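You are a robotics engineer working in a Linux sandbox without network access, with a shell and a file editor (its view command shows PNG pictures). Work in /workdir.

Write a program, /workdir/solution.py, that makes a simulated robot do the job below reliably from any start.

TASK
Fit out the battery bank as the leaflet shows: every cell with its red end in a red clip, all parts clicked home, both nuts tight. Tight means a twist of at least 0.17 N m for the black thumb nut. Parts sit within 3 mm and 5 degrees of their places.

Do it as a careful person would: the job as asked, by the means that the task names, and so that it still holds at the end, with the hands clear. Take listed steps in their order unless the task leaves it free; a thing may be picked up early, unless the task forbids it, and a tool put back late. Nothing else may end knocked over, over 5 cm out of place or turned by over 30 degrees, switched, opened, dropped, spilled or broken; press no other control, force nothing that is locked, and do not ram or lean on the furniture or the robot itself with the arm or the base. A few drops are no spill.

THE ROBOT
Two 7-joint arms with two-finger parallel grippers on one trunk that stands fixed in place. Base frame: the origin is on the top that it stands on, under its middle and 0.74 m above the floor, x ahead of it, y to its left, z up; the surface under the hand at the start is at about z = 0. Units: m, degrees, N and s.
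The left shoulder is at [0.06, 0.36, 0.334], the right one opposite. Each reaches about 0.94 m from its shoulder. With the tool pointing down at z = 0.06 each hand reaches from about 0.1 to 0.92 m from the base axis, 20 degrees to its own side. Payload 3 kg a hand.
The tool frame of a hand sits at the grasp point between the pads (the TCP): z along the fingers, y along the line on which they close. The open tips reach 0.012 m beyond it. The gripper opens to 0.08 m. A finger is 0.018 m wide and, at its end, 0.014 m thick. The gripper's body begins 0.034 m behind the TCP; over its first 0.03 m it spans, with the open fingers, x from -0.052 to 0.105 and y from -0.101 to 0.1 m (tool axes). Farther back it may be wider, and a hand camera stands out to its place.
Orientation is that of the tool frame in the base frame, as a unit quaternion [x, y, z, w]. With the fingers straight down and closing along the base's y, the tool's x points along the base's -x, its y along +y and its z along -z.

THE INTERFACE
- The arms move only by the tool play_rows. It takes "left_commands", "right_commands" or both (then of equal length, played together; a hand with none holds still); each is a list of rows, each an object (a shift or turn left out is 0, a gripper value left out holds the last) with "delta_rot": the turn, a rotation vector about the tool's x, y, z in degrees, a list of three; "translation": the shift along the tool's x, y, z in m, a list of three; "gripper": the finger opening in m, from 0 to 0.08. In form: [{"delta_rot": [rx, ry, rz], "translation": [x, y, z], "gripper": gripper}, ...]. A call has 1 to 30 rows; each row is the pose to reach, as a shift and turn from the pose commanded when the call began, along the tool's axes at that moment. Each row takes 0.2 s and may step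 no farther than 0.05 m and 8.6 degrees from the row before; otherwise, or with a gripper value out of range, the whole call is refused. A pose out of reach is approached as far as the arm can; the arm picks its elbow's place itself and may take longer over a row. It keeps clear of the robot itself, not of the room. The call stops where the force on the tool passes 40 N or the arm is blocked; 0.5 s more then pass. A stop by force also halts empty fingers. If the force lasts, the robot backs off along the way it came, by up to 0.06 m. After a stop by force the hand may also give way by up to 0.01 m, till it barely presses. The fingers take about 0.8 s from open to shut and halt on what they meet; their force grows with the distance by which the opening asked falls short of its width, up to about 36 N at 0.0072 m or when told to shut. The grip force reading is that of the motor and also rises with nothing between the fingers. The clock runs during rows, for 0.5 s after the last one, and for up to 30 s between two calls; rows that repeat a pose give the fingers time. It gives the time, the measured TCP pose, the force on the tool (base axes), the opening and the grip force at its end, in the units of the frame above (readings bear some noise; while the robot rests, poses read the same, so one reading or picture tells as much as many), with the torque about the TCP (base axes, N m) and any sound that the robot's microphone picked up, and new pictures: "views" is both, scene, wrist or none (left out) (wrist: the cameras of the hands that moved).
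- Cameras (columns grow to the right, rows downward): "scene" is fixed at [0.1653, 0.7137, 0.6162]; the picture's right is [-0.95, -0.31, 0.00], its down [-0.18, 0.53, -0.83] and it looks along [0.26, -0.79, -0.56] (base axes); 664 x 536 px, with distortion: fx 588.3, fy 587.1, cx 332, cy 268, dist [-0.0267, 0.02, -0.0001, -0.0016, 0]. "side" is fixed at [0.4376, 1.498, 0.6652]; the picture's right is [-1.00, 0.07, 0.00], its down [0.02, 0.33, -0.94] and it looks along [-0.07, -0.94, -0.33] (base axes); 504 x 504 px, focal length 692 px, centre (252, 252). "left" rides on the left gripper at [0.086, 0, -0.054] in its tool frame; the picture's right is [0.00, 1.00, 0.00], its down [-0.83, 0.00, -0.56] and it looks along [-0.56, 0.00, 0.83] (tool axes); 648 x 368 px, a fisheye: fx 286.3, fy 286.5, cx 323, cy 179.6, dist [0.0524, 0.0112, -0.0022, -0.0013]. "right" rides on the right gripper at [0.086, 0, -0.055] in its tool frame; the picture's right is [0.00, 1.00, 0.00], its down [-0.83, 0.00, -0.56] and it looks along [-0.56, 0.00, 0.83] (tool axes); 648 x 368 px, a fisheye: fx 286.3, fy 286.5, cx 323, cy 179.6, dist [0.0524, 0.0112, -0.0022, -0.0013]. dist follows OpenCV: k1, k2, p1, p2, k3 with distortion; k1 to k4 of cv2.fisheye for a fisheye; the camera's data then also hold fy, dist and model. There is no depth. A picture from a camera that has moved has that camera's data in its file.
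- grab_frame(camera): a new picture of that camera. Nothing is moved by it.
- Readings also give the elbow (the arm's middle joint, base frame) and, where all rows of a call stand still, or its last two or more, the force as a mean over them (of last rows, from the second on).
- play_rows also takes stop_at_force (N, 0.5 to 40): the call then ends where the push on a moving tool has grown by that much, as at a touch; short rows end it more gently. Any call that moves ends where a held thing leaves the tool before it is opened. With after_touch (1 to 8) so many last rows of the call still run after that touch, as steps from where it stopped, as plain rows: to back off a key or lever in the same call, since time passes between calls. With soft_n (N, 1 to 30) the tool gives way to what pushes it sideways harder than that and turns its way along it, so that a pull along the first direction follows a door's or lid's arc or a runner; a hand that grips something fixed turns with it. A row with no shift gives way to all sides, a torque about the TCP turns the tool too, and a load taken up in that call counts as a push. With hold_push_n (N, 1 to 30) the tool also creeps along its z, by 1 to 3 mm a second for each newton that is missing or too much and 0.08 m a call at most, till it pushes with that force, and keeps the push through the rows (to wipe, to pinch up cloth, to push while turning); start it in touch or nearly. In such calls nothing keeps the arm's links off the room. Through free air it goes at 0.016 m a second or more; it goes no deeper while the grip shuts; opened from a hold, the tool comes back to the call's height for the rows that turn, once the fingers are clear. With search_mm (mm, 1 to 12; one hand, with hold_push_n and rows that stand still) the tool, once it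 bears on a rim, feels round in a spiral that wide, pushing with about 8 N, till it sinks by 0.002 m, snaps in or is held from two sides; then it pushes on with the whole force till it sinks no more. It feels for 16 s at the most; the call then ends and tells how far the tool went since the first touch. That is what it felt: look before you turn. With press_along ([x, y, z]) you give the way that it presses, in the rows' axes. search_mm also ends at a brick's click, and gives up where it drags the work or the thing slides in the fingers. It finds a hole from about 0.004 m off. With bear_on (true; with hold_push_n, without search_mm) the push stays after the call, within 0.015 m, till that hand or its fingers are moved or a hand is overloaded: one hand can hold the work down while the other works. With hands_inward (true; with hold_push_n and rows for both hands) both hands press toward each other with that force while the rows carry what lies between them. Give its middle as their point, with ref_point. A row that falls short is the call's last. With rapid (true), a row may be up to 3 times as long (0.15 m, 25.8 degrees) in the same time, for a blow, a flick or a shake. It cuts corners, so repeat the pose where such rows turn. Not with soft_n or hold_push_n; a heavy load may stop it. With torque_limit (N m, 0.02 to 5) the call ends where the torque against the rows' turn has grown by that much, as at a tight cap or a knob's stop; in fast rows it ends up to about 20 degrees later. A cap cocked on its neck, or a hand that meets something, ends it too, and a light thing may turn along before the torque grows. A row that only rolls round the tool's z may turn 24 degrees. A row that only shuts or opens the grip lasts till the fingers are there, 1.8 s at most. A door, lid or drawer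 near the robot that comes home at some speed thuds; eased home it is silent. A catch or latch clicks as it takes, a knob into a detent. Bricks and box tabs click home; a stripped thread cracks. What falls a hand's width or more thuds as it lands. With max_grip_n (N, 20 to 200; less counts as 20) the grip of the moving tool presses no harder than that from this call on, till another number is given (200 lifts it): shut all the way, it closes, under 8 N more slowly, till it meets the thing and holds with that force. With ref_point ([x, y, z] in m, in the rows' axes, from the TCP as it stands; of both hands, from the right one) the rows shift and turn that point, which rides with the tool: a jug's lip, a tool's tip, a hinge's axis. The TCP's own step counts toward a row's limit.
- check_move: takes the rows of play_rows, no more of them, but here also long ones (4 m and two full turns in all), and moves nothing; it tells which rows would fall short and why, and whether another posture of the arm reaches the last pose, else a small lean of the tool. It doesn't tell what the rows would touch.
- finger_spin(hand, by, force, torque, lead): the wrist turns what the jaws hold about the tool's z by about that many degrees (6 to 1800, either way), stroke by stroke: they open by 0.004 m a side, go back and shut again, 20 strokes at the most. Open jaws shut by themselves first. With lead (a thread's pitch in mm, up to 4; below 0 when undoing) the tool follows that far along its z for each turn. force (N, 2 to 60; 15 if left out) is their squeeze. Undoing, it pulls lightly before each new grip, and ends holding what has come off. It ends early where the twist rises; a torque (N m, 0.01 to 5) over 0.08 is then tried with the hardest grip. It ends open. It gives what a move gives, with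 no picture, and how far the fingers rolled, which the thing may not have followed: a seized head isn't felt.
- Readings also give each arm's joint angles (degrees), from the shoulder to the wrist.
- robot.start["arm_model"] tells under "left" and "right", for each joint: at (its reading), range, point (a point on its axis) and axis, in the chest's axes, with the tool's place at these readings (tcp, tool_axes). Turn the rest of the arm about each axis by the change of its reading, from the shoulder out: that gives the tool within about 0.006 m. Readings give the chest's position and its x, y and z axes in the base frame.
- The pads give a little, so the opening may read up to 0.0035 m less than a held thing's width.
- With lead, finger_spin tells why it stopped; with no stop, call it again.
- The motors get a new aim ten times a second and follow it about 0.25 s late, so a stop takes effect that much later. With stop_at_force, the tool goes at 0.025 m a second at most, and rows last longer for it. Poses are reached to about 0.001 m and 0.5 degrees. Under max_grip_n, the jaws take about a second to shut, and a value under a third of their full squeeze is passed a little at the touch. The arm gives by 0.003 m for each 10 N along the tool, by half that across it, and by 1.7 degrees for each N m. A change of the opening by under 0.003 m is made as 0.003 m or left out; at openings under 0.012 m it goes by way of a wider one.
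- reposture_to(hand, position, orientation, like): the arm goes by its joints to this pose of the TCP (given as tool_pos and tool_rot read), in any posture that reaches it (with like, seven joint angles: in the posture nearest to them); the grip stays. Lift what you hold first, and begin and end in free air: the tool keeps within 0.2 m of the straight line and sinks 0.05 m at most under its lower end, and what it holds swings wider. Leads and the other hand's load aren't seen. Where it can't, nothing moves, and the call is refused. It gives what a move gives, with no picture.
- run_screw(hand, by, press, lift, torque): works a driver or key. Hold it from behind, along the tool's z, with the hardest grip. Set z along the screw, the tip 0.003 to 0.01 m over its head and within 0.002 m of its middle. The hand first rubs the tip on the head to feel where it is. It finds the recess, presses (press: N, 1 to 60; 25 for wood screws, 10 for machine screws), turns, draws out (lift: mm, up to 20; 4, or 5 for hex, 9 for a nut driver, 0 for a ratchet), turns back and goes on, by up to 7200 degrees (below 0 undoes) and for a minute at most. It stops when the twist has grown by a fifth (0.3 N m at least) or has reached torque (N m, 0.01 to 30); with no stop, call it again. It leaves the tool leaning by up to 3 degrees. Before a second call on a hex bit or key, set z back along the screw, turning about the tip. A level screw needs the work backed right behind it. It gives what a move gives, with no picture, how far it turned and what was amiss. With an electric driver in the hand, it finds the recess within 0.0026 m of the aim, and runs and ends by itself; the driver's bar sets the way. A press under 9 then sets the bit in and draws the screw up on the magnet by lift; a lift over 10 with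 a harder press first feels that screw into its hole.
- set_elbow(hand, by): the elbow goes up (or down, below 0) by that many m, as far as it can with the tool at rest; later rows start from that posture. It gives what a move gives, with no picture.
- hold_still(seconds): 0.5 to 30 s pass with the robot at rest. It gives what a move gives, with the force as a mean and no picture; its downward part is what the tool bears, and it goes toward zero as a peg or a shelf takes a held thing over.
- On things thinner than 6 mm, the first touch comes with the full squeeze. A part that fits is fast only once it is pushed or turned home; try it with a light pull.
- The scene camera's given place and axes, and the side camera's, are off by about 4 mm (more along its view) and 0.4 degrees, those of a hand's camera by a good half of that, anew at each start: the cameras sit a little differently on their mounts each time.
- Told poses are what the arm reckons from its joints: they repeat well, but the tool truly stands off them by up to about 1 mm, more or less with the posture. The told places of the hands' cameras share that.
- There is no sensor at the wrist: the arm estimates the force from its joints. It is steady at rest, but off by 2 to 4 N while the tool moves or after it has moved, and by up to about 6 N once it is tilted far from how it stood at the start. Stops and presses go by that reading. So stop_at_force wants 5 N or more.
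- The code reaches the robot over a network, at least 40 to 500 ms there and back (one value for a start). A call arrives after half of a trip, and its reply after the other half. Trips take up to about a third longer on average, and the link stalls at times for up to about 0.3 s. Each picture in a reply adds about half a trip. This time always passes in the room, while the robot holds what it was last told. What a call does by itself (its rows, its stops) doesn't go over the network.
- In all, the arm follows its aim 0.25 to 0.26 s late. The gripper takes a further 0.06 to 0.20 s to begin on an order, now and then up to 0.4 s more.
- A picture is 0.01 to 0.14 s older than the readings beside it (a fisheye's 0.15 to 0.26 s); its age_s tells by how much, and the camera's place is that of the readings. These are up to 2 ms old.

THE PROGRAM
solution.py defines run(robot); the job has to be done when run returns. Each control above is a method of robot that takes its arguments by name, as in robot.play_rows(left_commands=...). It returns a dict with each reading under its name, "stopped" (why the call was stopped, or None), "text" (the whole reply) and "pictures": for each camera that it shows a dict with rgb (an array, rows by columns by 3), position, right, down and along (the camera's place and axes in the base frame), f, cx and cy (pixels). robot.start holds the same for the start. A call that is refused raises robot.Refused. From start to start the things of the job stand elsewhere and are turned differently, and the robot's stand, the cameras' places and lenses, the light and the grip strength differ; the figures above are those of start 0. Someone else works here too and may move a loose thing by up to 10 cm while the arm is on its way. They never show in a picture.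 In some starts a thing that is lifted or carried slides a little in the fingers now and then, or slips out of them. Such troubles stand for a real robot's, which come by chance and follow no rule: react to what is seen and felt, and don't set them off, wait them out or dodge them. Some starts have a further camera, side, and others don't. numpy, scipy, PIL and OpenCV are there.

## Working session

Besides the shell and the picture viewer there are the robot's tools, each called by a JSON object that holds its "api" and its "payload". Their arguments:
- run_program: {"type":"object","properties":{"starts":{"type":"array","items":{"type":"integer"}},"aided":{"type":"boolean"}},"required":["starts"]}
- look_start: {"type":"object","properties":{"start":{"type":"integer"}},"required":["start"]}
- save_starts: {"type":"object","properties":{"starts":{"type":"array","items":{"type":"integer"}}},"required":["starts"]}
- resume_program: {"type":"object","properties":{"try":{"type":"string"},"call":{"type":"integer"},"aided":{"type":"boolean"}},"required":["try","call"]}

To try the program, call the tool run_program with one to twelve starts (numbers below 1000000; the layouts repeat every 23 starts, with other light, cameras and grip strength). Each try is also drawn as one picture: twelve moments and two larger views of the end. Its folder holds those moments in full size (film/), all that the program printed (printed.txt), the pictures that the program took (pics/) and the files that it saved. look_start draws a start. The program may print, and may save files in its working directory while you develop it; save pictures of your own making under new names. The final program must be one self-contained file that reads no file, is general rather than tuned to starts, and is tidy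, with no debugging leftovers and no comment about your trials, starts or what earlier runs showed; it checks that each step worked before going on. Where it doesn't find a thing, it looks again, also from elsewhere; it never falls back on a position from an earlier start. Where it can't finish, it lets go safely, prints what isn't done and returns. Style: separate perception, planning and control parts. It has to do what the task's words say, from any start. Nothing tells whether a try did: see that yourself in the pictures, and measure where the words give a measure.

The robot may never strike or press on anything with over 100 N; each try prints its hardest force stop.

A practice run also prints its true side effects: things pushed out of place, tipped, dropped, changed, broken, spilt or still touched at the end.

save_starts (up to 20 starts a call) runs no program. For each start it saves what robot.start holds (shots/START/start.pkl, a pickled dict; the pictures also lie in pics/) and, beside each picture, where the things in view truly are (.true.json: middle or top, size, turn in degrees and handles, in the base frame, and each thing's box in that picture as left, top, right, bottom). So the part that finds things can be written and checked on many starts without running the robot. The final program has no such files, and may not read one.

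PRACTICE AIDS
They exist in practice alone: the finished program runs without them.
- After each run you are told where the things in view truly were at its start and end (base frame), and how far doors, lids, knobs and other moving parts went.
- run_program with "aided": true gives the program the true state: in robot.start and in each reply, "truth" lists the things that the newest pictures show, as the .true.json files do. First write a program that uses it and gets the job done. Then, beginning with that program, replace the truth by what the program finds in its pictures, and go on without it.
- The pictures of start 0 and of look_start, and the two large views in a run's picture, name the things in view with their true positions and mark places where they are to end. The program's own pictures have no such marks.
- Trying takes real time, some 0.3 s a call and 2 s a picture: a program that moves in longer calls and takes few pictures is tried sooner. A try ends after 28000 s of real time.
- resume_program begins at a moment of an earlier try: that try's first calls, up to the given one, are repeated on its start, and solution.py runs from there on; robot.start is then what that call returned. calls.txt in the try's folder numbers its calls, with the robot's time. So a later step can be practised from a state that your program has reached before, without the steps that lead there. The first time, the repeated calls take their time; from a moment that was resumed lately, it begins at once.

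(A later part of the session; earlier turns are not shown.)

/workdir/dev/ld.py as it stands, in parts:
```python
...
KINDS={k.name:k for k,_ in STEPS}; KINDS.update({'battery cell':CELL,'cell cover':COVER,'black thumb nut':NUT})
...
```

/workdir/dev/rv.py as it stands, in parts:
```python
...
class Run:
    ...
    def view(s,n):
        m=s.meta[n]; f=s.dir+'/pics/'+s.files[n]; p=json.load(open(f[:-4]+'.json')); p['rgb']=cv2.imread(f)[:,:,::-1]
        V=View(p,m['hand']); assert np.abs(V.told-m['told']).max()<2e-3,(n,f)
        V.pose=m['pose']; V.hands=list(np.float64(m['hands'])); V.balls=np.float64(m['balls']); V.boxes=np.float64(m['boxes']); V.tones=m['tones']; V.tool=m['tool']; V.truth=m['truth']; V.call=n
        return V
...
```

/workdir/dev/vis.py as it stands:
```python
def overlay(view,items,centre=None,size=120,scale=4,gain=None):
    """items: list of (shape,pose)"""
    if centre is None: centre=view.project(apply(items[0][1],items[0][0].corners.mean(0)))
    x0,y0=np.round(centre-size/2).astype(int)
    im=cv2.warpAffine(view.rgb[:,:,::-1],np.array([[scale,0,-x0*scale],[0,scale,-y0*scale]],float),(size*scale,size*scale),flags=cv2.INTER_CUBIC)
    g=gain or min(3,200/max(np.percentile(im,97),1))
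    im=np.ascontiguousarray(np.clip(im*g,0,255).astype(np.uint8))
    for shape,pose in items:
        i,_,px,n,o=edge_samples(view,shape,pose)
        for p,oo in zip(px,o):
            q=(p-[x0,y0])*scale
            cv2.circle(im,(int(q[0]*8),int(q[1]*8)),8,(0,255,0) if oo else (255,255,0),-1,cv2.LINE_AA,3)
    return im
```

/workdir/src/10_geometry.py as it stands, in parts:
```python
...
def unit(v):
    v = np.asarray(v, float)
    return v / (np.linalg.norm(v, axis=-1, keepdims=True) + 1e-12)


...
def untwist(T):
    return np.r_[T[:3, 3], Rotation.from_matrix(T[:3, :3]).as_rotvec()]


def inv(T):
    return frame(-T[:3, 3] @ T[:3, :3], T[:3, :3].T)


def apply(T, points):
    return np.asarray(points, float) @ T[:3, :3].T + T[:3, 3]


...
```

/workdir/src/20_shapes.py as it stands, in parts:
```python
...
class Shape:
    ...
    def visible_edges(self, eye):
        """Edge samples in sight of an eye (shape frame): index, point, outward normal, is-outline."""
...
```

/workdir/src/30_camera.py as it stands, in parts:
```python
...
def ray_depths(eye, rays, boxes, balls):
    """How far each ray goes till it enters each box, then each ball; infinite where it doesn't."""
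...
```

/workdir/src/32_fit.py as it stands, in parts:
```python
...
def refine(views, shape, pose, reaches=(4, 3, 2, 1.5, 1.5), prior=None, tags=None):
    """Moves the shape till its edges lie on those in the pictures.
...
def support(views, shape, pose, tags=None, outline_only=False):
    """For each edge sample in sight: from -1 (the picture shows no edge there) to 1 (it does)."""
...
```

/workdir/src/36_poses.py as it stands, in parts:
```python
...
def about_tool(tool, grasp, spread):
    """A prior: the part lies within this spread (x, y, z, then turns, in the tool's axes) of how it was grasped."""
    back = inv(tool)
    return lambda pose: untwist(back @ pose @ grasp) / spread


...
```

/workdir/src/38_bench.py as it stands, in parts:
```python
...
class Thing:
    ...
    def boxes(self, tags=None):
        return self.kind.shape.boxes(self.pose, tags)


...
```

View /workdir/view/a.png

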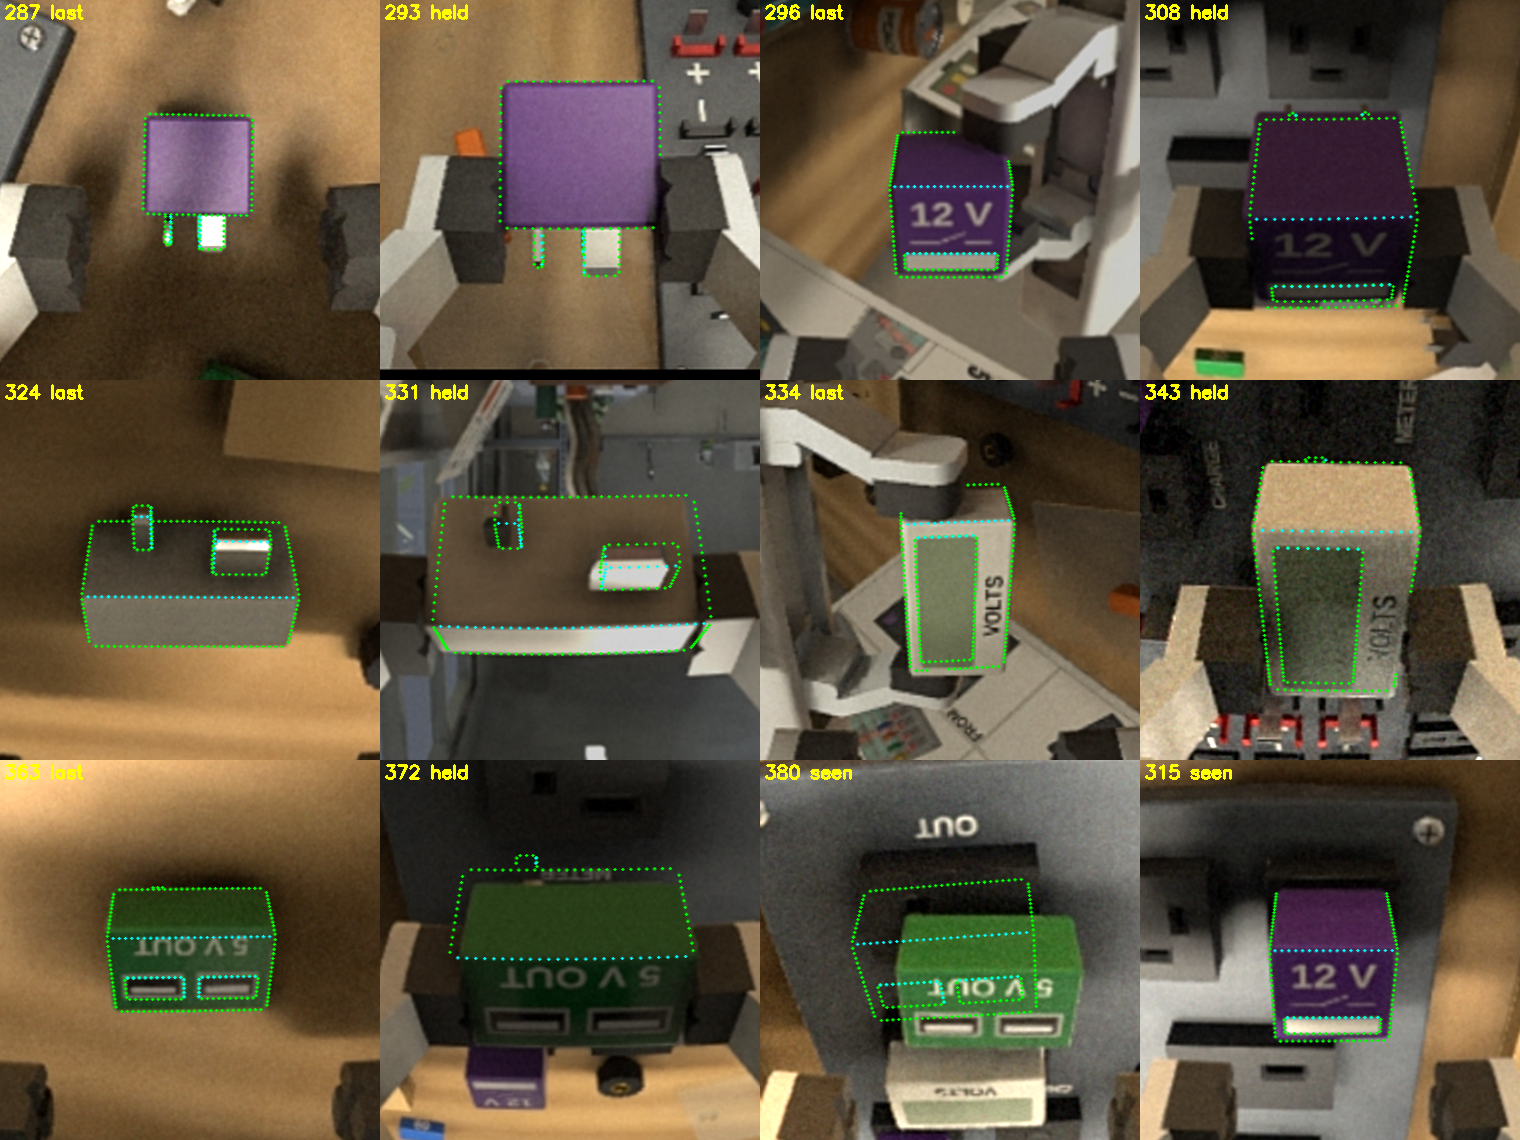

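```bash
cd /workdir/dev; cat > v4.py <<'E'
from rv import *
R=Run('017_start16')
for r in R.rec:
    if r[0]=='held':
        _,n,call,tool,grasp,pose=r; k=KINDS[n]; V=R.view(call); exp=tool@inv(grasp)
        idx,pts,_,_=k.shape.visible_edges(apply(inv(pose),V.eye)); P=apply(pose,pts); s=P-V.eye
        D=ray_depths(V.eye,unit(s),V.boxes,V.balls); hid=D.min(1)<np.linalg.norm(s,axis=1)-0.0015
        who=dict(zip(*[x.tolist() for x in np.unique(D.argmin(1)[hid]-len(V.boxes),return_counts=True)]))
        V.boxes=V.boxes[:0]
        p=refine([V],k.shape,exp,(6,5,4,3,2,1.5,1.5,1.5),about_tool(tool,grasp,np.array([3,1,3,20,100,20])*1e-3))[0]
        print(call,V.hand[0],n,len(P),who,'|',(untwist(inv(tool)@p@grasp)*[1000,1000,1000,57,57,57]).round(1),'sup %.2f %.2f'%(support([V],k.shape,pose).mean(),support([V],k.shape,p).mean()))
E
python v4.py
```

```text
293 l purple relay 121 {-17: 8} | [-0.4  0.2 -0.  -0.5 -3.2 -1.1] sup 0.66 0.77
308 r purple relay 185 {-3: 14} | [ 1.3 -1.4  0.   0.   1.1 -0.2] sup 0.31 0.68
331 r volt meter 240 {} | [ 0.2 -1.9 -0.3 -0.1  2.4 -0.1] sup -0.05 0.69
343 l volt meter 218 {-17: 17} | [ 0.5  0.4 -1.8 -1.5 -2.9  0.2] sup 0.63 0.78
372 r charging module 234 {-7: 148} | [-3.7  0.6  0.7  0.   5.3  0.6] sup -0.15 0.41
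413 r yellow fuse 166 {-6: 13, -3: 14} | [-3.3 -2.1  1.3 -0.5 -0.8 -0. ] sup -0.14 0.78
424 l yellow fuse 99 {-17: 15, -14: 15} | [-0.   0.3  1.2  0.   1.4 -1.1] sup 0.10 0.16
508 l green fuse 95 {-17: 14} | [-2.2  0.6  1.4  0.3  0.4 -0.2] sup 0.88 0.92
523 r green fuse 160 {-7: 14, -6: 4, -3: 15} | [-4.8 -0.4  2.1 -0.5 -0.2 -0.7] sup 0.60 0.76
533 l green fuse 137 {-17: 14, -14: 14} | [-4.6  0.4  0.5 -0.9  3.7 -0.1] sup -0.42 0.49
537 l green fuse 131 {-17: 14} | [-1.2 -0.4 -1.8 -0.8  3.6 -0.8] sup -0.29 0.19
541 l green fuse 131 {-17: 15} | [-4.6  0.6 -0.2  0.5  5.9  0.3] sup -0.25 0.40
545 l green fuse 131 {-17: 15} | [-1.8 -0.2 -1.  -1.   0.7 -1.4] sup -0.48 0.37
549 l green fuse 131 {-17: 14, -14: 7} | [-0.8 -0.4 -2.1 -0.6  0.1 -0.6] sup -0.36 0.35
740 l blue fuse 95 {-17: 13, -14: 13} | [-1.4 -0.   2.  -0.4  1.7  1.3] sup 0.94 0.95
752 r blue fuse 160 {-7: 14, -6: 5, -3: 15} | [-0.3 -0.3  0.7  0.1 -0.1 -0.1] sup 0.77 0.78
762 l blue fuse 137 {-17: 16} | [-2.7  0.6  0.8 -0.2  1.7 -0.7] sup 0.69 0.63
796 l isolator link 183 {-17: 14} | [-3.1  0.7 -0.1  0.7  5.3 -0.6] sup -0.22 0.72
810 r isolator link 128 {-7: 43, -6: 4, -3: 5} | [ 1.2  0.3 -0.9 -0.9 -3.2 -1.1] sup 0.75 0.85
```

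```bash
cd /workdir; ls; wc -l src/*.py dev/*.py
```

```text
dev
log.txt
pics
runs
shots
solution.py
src
start0
view
    63 src/10_geometry.py
   132 src/20_shapes.py
    99 src/22_parts.py
   144 src/30_camera.py
    70 src/31_colour.py
   132 src/32_fit.py
   152 src/34_board.py
   145 src/36_poses.py
   177 src/38_bench.py
   118 src/40_kinematics.py
   144 src/42_clearance.py
    93 src/44_routes.py
    62 src/46_grasps.py
   238 src/48_plans.py
    96 src/48_tips.py
    53 src/49_viewpoints.py
    96 src/50_control.py
    72 src/52_crew.py
   121 src/54_finding.py
   133 src/56_handling.py
   124 src/58_fitting.py
    20 src/60_job.py
     9 dev/b1.py
    17 dev/b2.py
    47 dev/ba.py
     9 dev/c1.py
     8 dev/c2.py
    19 dev/c3.py
    14 dev/c4.py
    25 dev/cam0.py
    50 dev/dims.py
    34 dev/e1.py
    37 dev/e2.py
    10 dev/e3.py
     9 dev/f1.py
    24 dev/f2.py
    21 dev/f3.py
    25 dev/f4.py
    31 dev/feas.py
     9 dev/g1.py
    23 dev/g2.py
     8 dev/head.py
    17 dev/k2.py
    21 dev/k3.py
    36 dev/kin.py
    14 dev/l1.py
    45 dev/ld.py
    36 dev/lib0.py
    14 dev/m2.py
    17 dev/m3.py
    12 dev/m4.py
    19 dev/m5.py
     9 dev/m6.py
    23 dev/meas.py
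    16 dev/mont.py
     7 dev/off.py
    20 dev/p1.py
    18 dev/p2.py
    14 dev/p3.py
     9 dev/p4.py
    12 dev/p5.py
     4 dev/pk.py
    99 dev/probe.py
    38 dev/r1.py
    12 dev/r2.py
    19 dev/rv.py
    19 dev/s1.py
    12 dev/s2.py
     8 dev/t1.py
    15 dev/truth.py
     4 dev/v1.py
    10 dev/v2.py
     8 dev/v3.py
    11 dev/v4.py
    13 dev/vis.py
    11 dev/w1.py
    33 dev/x.py
  3588 total
```

```bash
cd /workdir; cat src/10_geometry.py src/20_shapes.py src/22_parts.py
```

```text
# ======================================================================================
# Geometry
# ======================================================================================

MM = 0.001
EX, EY, EZ = np.eye(3)


def unit(v):
    v = np.asarray(v, float)
    return v / (np.linalg.norm(v, axis=-1, keepdims=True) + 1e-12)


def frame(position=(0, 0, 0), rotation=None):
    """A rigid transform as a 4 x 4 matrix."""
    T = np.eye(4)
    T[:3, 3] = position
    if rotation is not None:
        T[:3, :3] = rotation
    return T


def shift(x=0.0, y=0.0, z=0.0):
    return frame((x, y, z))


def turn(axis, degrees):
    return twist(np.r_[0, 0, 0, unit(axis) * np.radians(degrees)])


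def twist(v):
    """The transform of a shift v[:3] and a rotation vector v[3:]."""
    return frame(v[:3], cv2.Rodrigues(np.asarray(v[3:6], float))[0])


def untwist(T):
    return np.r_[T[:3, 3], Rotation.from_matrix(T[:3, :3]).as_rotvec()]


def inv(T):
    return frame(-T[:3, 3] @ T[:3, :3], T[:3, :3].T)


def apply(T, points):
    return np.asarray(points, float) @ T[:3, :3].T + T[:3, 3]


def moved(T, offset):
    """T shifted along the axes of the frame that it is given in."""
    return frame(T[:3, 3] + offset, T[:3, :3])


def aimed(position, z, y):
    """The frame with the z axis given and its y axis as near to y as can be."""
    z = unit(z)
    x = unit(np.cross(y, z))
    return frame(position, np.c_[x, np.cross(z, x), z])


def gap(A, B):
    """The distance (m) and the angle (degrees) between two frames."""
    d = untwist(inv(A) @ B)
    return np.linalg.norm(d[:3]), np.degrees(np.linalg.norm(d[3:]))
# ======================================================================================
# Shapes
# ======================================================================================

class Solid:
    """A convex prism (sizes in mm): a ring of corners drawn out along one axis, its edges rounded off."""

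    def __init__(self, ring, centre, length, axis, tag, rounding=0.0, colour=None):
        n = len(ring)
        self.tag, self.rounding, self.smooth, self.colour = tag, rounding * MM, n > 4, colour
        half = length / 2 - rounding
        order = np.roll([0, 1, 2], axis - 2)
        self.corners = (np.r_[np.c_[ring, np.full(n, -half)], np.c_[ring, np.full(n, half)]][:, order]
                        + centre) * MM
        sides = unit(np.roll(ring, -1, 0) - ring) @ np.array([[0, -1], [1, 0]])
        self.normals = np.r_[np.c_[sides, np.zeros(n)], [-EZ, EZ]][:, order]
        self.offsets = (self.corners @ self.normals.T).max(0) + self.rounding
        # Each edge: its two corners, then the face on its left and on its right as seen from outside.
        self.edges = np.array([row for i in range(n) for row in (
            (i, (i + 1) % n, i, n), (i, i + n, (i - 1) % n, i), (i + n, (i + 1) % n + n, n + 1, i))])
        self.low = self.corners.min(0) - self.rounding
        self.high = self.corners.max(0) + self.rounding
        self.slack = (self.high - self.low) * 0.04 * self.smooth * (np.arange(3) != axis)
        self.middle, self.size = (self.low + self.high) / 2, self.high - self.low

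    def skin(self, spacing):
        """Points spread over the surface: rows of point, normal and area (mm2)."""
        rows = []
        for face, normal in enumerate(self.normals):
            edges = self.edges[(self.edges[:, 2:] == face).any(1)]
            corners = self.corners[np.unique(edges[:, :2])]
            across = unit(self.corners[edges[0, 1]] - self.corners[edges[0, 0]])
            axes = np.array([across, np.cross(normal, across)])
            size = np.ptp(corners @ axes.T, axis=0) + 2 * self.rounding * (not self.smooth)
            counts = np.maximum(np.round(size / spacing), 1)
            grid = np.stack(np.meshgrid(*[(np.arange(n) + 0.5) / n - 0.5 for n in counts]), -1).reshape(-1, 2)
            points = corners.mean(0) + normal * self.rounding + grid * size @ axes
            points = points[(points @ self.normals.T - self.offsets).max(1) < 1e-5]
            rows += [np.r_[point, normal, np.prod(size / counts) / MM ** 2] for point in points]
        return np.array(rows)


def block(centre, size, tag="body", rounding=0.0, colour=None):
    x, y = np.array(size[:2]) / 2 - rounding
    return Solid(np.array([(x, y), (-x, y), (-x, -y), (x, -y)]), centre, size[2], 2, tag, rounding, colour)


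def rod(centre, diameter, length, axis=2, tag="body", sides=24, rounding=0.0, colour=None):
    a = np.linspace(0, 2 * np.pi, sides, endpoint=False)
    radius = (diameter / 2 - rounding) * 2 / (1 + np.cos(np.pi / sides))
    return Solid(np.c_[np.cos(a), np.sin(a)] * radius, centre, length, axis, tag, rounding, colour)


class Shape:
    """Solids that make up one rigid thing, with sample points along their edges."""

    def __init__(self, solids, spacing=1.5):
        self.solids = list(solids)
        self.normals = np.concatenate([s.normals for s in self.solids])
        self.offsets = np.concatenate([s.offsets for s in self.solids])
        self.first = np.cumsum([0] + [len(s.normals) for s in self.solids[:-1]])
        self.corners = np.concatenate([s.corners for s in self.solids])
        self.padding = np.concatenate([np.full(len(s.corners), s.rounding) for s in self.solids])
        rows = []
        for index, s in enumerate(self.solids):
            for a, b, left, right in s.edges:
                span = s.corners[b] - s.corners[a]
                length = np.linalg.norm(span)
                sharp = s.normals[left] @ s.normals[right] < 0.5
                if s.tag == "clear" or (length < 1.2 * MM and not s.smooth):
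                    continue
                count = max(1, int(round(length / (spacing * MM))))
                rows += [np.r_[s.corners[a] + span * (k + 0.5) / count, span / length, s.normals[left],
                               s.normals[right], s.rounding, sharp, index] for k in range(count)]
        rows = np.array(rows)
        self.points, self.tangents, self.left, self.right = (rows[:, k:k + 3] for k in (0, 3, 6, 9))
        self.rounding, self.sharp, self.owner = rows[:, 12], rows[:, 13] > 0, rows[:, 14].astype(int)
        self.tags = np.array([s.tag for s in self.solids])[self.owner]

    def hides(self, points, eye):
        """For each point and solid: whether the solid lies between the point and the eye."""
        near = points @ self.normals.T - self.offsets
        far = self.normals @ eye - self.offsets
        cross = near / (near - far + 1e-15)
        enter = np.where(near > 0, np.where(far > 0, 2.0, cross), 0.0)
        leave = np.where((near <= 0) & (far > 0), cross, 1.0)
        return np.maximum.reduceat(enter, self.first, 1) < np.minimum.reduceat(leave, self.first, 1)

    def visible_edges(self, eye):
        """Edge samples in sight of an eye (shape frame): index, point, outward normal, is-outline."""
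        sight = eye - self.points
        left, right = (self.left * sight).sum(1) > 0, (self.right * sight).sum(1) > 0
        outline = left != right
        index = np.flatnonzero(outline | (left & right & self.sharp))
        sight, outline = unit(sight[index]), outline[index]
        outward = unit(np.cross(self.tangents[index], sight))
        between = unit(self.left[index] + self.right[index])
        outward[(outward * between).sum(1) < 0] *= -1
        points = self.points[index] + self.rounding[index, None] * np.where(outline[:, None], outward, between)
        hidden = self.hides(points + sight * 0.4 * MM, eye)
        hidden[np.arange(len(index)), self.owner[index]] = False
        free = ~hidden.any(1)
        return index[free], points[free], outward[free], outline[free]

    def skin(self):
        """Points over the outer surface: point, normal, area and the number of their solid."""
        rows = [np.c_[skin, np.full(len(skin), index)] for index, s in enumerate(self.solids) if s.tag != "clear"
                for skin in [s.skin((2.5 if s.size.min() > 8 * MM else 1.6) * MM)]]
        rows = np.concatenate(rows)
        inside = np.maximum.reduceat((rows[:, :3] + 1e-5 * rows[:, 3:6]) @ self.normals.T - self.offsets, self.first, 1) < 0
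        rows = rows[~inside.any(1)]
        return rows[:, :3], rows[:, 3:6], rows[:, 6], rows[:, 7].astype(int)

    def lowest(self, pose):
        """The height of the lowest point at this pose."""
        return (apply(pose, self.corners)[:, 2] - self.padding).min()

    def boxes(self, pose, tags=None):
        """Boxes that stand for the solids at this pose."""
        return [box(pose, s.low + s.slack, s.high - s.slack) for s in self.solids
                if (s.tag in tags if tags else s.tag != "print")]


def box(pose, low, high):
    """An oriented box as a 5 x 3 array: its three axes, its centre and its half sizes."""
    low, high = np.asarray(low, float), np.asarray(high, float)
    return np.r_[pose[:3, :3].T, [apply(pose, (low + high) / 2)], [(high - low) / 2]]


def box_mm(pose, x, y, z):
    return box(pose, *(np.array([x, y, z]).T * MM))
# ======================================================================================
# The things of the job (mm). A part's frame is upright when the part is in its place; the
# board's frame lies on the bench under the middle of the six cells, with the fuses toward -x.
# ======================================================================================

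class Kind:
    """A kind of part: its shape, its colour and the turns that leave it the same.

    Each pinch is a closing axis with the middle and size of the box whose two faces the pads may touch.
    The sketch is a few plain solids about the part's middle that stand for it in a first search.
    """

    def __init__(self, name, solids, colour, pinches=None, twins=(np.eye(4),), sketch=None):
        self.name, self.colour, self.twins = name, colour, np.array(twins)
        self.shape = Shape(solids)
        bodies = [s for s in solids if s.tag == "body"]
        self.pinches = pinches or [(axis, s.middle / MM, s.size / MM) for s in bodies for axis in (0, 1)]
        self.middle = (np.min([s.low for s in bodies], 0) + np.max([s.high for s in bodies], 0)) / 2
        self.sketch = sketch or [block((0, 0, 0), bodies[0].size / MM)]
        self.size = np.ptp(np.concatenate([s.corners for s in self.sketch]), axis=0)
        self.radius = np.linalg.norm(self.shape.corners - self.middle, axis=1).max()
        self.pinned = any(s.tag == "pin" for s in solids)
        self.looks = 3 if self.pinned else 1


def turns_about(axis, count):
    return [turn(axis, 360 * k / count) for k in range(count)]


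def pins(*rows):
    return [block((x, y, -5), (a, b, 10), "pin", colour="metal") for x, y, a, b in rows]


def prints(height, *rows, colour="other"):
    return [block((x, y, height), (a, b, 0.1), "print", colour=colour) for x, y, a, b in rows]


def fuse(colour):
    return Kind(colour + " fuse", [block((0, 0, 11), (29, 9, 22), rounding=0.5),
                                   *pins((-8.5, 0, 8.3, 1.5), (8.5, 0, 8.3, 1.5))],
                colour, twins=turns_about(EZ, 2))


def relay(colour):
    return Kind(colour + " relay", [block((0, 0, 13), (28, 28, 26), rounding=0.5),
                                    *pins((4, -8, 6.4, 1.4), (4, 8, 6.4, 1.4), (-8, 0, 1.4, 6.4)),
                                    *prints(26, (-8.5, 0, 5.3, 23))],
                colour)


CELL = Kind("cell", [rod((0, 7.75, 0), 21.2, 54, 1, rounding=0.9), rod((0, -27, 0), 21.2, 15.5, 1, rounding=0.9, colour="red")],
            "teal", [(0, (0, 0, 0), (21.2, 66, 2)), (1, (0, 0, 0), (13, 69.5, 13))], turns_about(EY, 24),
            [rod((0, 7.75, 0), 21.2, 54, 1, sides=8), rod((0, -27, 0), 21.2, 15.5, 1, sides=8, colour="red")])
COVER = Kind("cover", [block((0, 0, 12.5), (12.6, 59.5, 19), rounding=1.8), block((0, 0, 1.5), (104, 212, 3), "clear")],
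             "orange", [(0, (0, 0, 12.5), (12.6, 18, 19))], turns_about(EZ, 2))
NUT = Kind("nut", [rod((0, 0, 10.5), 23.6, 11), rod((0, 0, 2.5), 11, 5, tag="hub"), rod((0, 0, 16), 9.9, 0.1, tag="print", colour="other")],
           "black", [(0, (0, 0, 10.5), (23.6, 2, 11)), (2, (0, 0, 8), (11, 11, 16))], turns_about(EZ, 12),
           [rod((0, 0, 0), 23.6, 11, sides=8)])
METER = Kind("volt meter", [block((0, 0, 9), (26, 48, 18), rounding=0.8), *pins((4, -11, 4, 12), (-4, 11, 4, 4)),
                            *prints(18, (2.9, 0, 14.2, 40.4), colour="white")], "white")
CHARGER = Kind("charging module", [block((0, 0, 10), (26, 40, 20), rounding=0.8), *pins((4, 9, 4, 12), (-4, -9, 4, 4)),
                                   *prints(20, (3.9, -9.3, 7.8, 14.8), (3.9, 9.3, 7.8, 14.8))], "green")
LINK = Kind("isolator link", [block((0, 0, 6), (30, 16, 12), rounding=1), block((0, 0, 21), (22, 12, 18), rounding=2.5),
                              *pins((-8, 0, 4, 4), (8, 0, 4, 4))],
            "red", twins=turns_about(EZ, 2), sketch=[block((0, 0, 0), (27.5, 14, 29))])

SOCKET_TOP = 27.0
# Plug-in parts in the leaflet's order: kind, the socket's middle and its size.
SOCKETS = [(relay("black"), (32, -137.8), (34, 34)), (relay("purple"), (32, -186.6), (34, 34)),
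           (METER, (-26, -162), (30, 54)), (CHARGER, (-86, -162), (30, 46)),
           (fuse("yellow"), (-86, 80), (37.5, 18)), (fuse("green"), (-86, 50), (37.5, 18)),
           (fuse("orange"), (-86, 20), (37.5, 18)), (fuse("blue"), (-86, -10), (37.5, 18)),
           (LINK, (-86, -64), (37.5, 24))]
CELL_PLACES = [(x, y) for y in (-40, 40) for x in (0, -36, 36)]
STUDS = [(0, -94), (0, 94)]
# All steps in the leaflet's order: kind and place.
STEPS = ([(CELL, (x, y, 29)) for x, y in CELL_PLACES] + [(COVER, (0, 0, 48))]
         + [(NUT, (x, y, 51)) for x, y in STUDS] + [(kind, (x, y, SOCKET_TOP)) for kind, (x, y), _ in SOCKETS])

BOARD_TOP = 15.0
BOARD = Shape([block((-30, -53.5, BOARD_TOP / 2), (188, 330, BOARD_TOP), "plate")]
              + [block((x, y, (SOCKET_TOP + BOARD_TOP) / 2), (a, b, SOCKET_TOP - BOARD_TOP), "socket")
                 for _, (x, y), (a, b) in SOCKETS]
              + [block((0, y + side * 24.5, 25), (101, 6, 19), "clip") for y in (-40, 40) for side in (-1, 1)]
              + [block((0, y + side * 37.5, 28), (82, 4, 24), "clip") for y in (-40, 40) for side in (-1, 1)]
              + [rod((x, y, 32), 13, 32, tag="post", sides=12) for x, y in STUDS]
              + [rod((x, y, 57), 6, 18, tag="post", sides=12) for x, y in STUDS], spacing=4)
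# The white marks between the clips: x, y, and whether the mark is a plus.
MARKS = [(x, y, plus) for x in (-36, 0, 36) for y, plus in ((51, False), (29, True), (-29, False), (-51, True))]

# The fittings beside the board, and the zones round it that the arms stay out of.
FITTINGS = Shape([block((14.5, 192.5, 3.5), (241, 95, 7), "rack"), block((17.5, -318.5, 8.5), (255, 133, 17), "stand")]
                 + [block((14.5, 193 + side * 24, 13), (225, 6, 12), "pegs") for side in (-1, 1)], spacing=4)
WORK_AREA = ((-370, 390), (-582, 295))
TALLEST_PART = 36
KEEP_OUT = [((402, 900), (-900, 1500), (0, 1500)), ((-700, 900), (-900, -590), (0, 1500)),
            ((-130, 410), (300, 1500), (0, 110)), ((230, 410), (355, 1500), (0, 310)), ((-900, -375), (-600, 1500), (-20, 1))]
# The leaflet's frame lies at the middle of its foot, with x toward its back.
LEAFLET_WIDTH, LEAFLET_HEIGHT, LEAFLET_LEAN = 425, 308, 20
```

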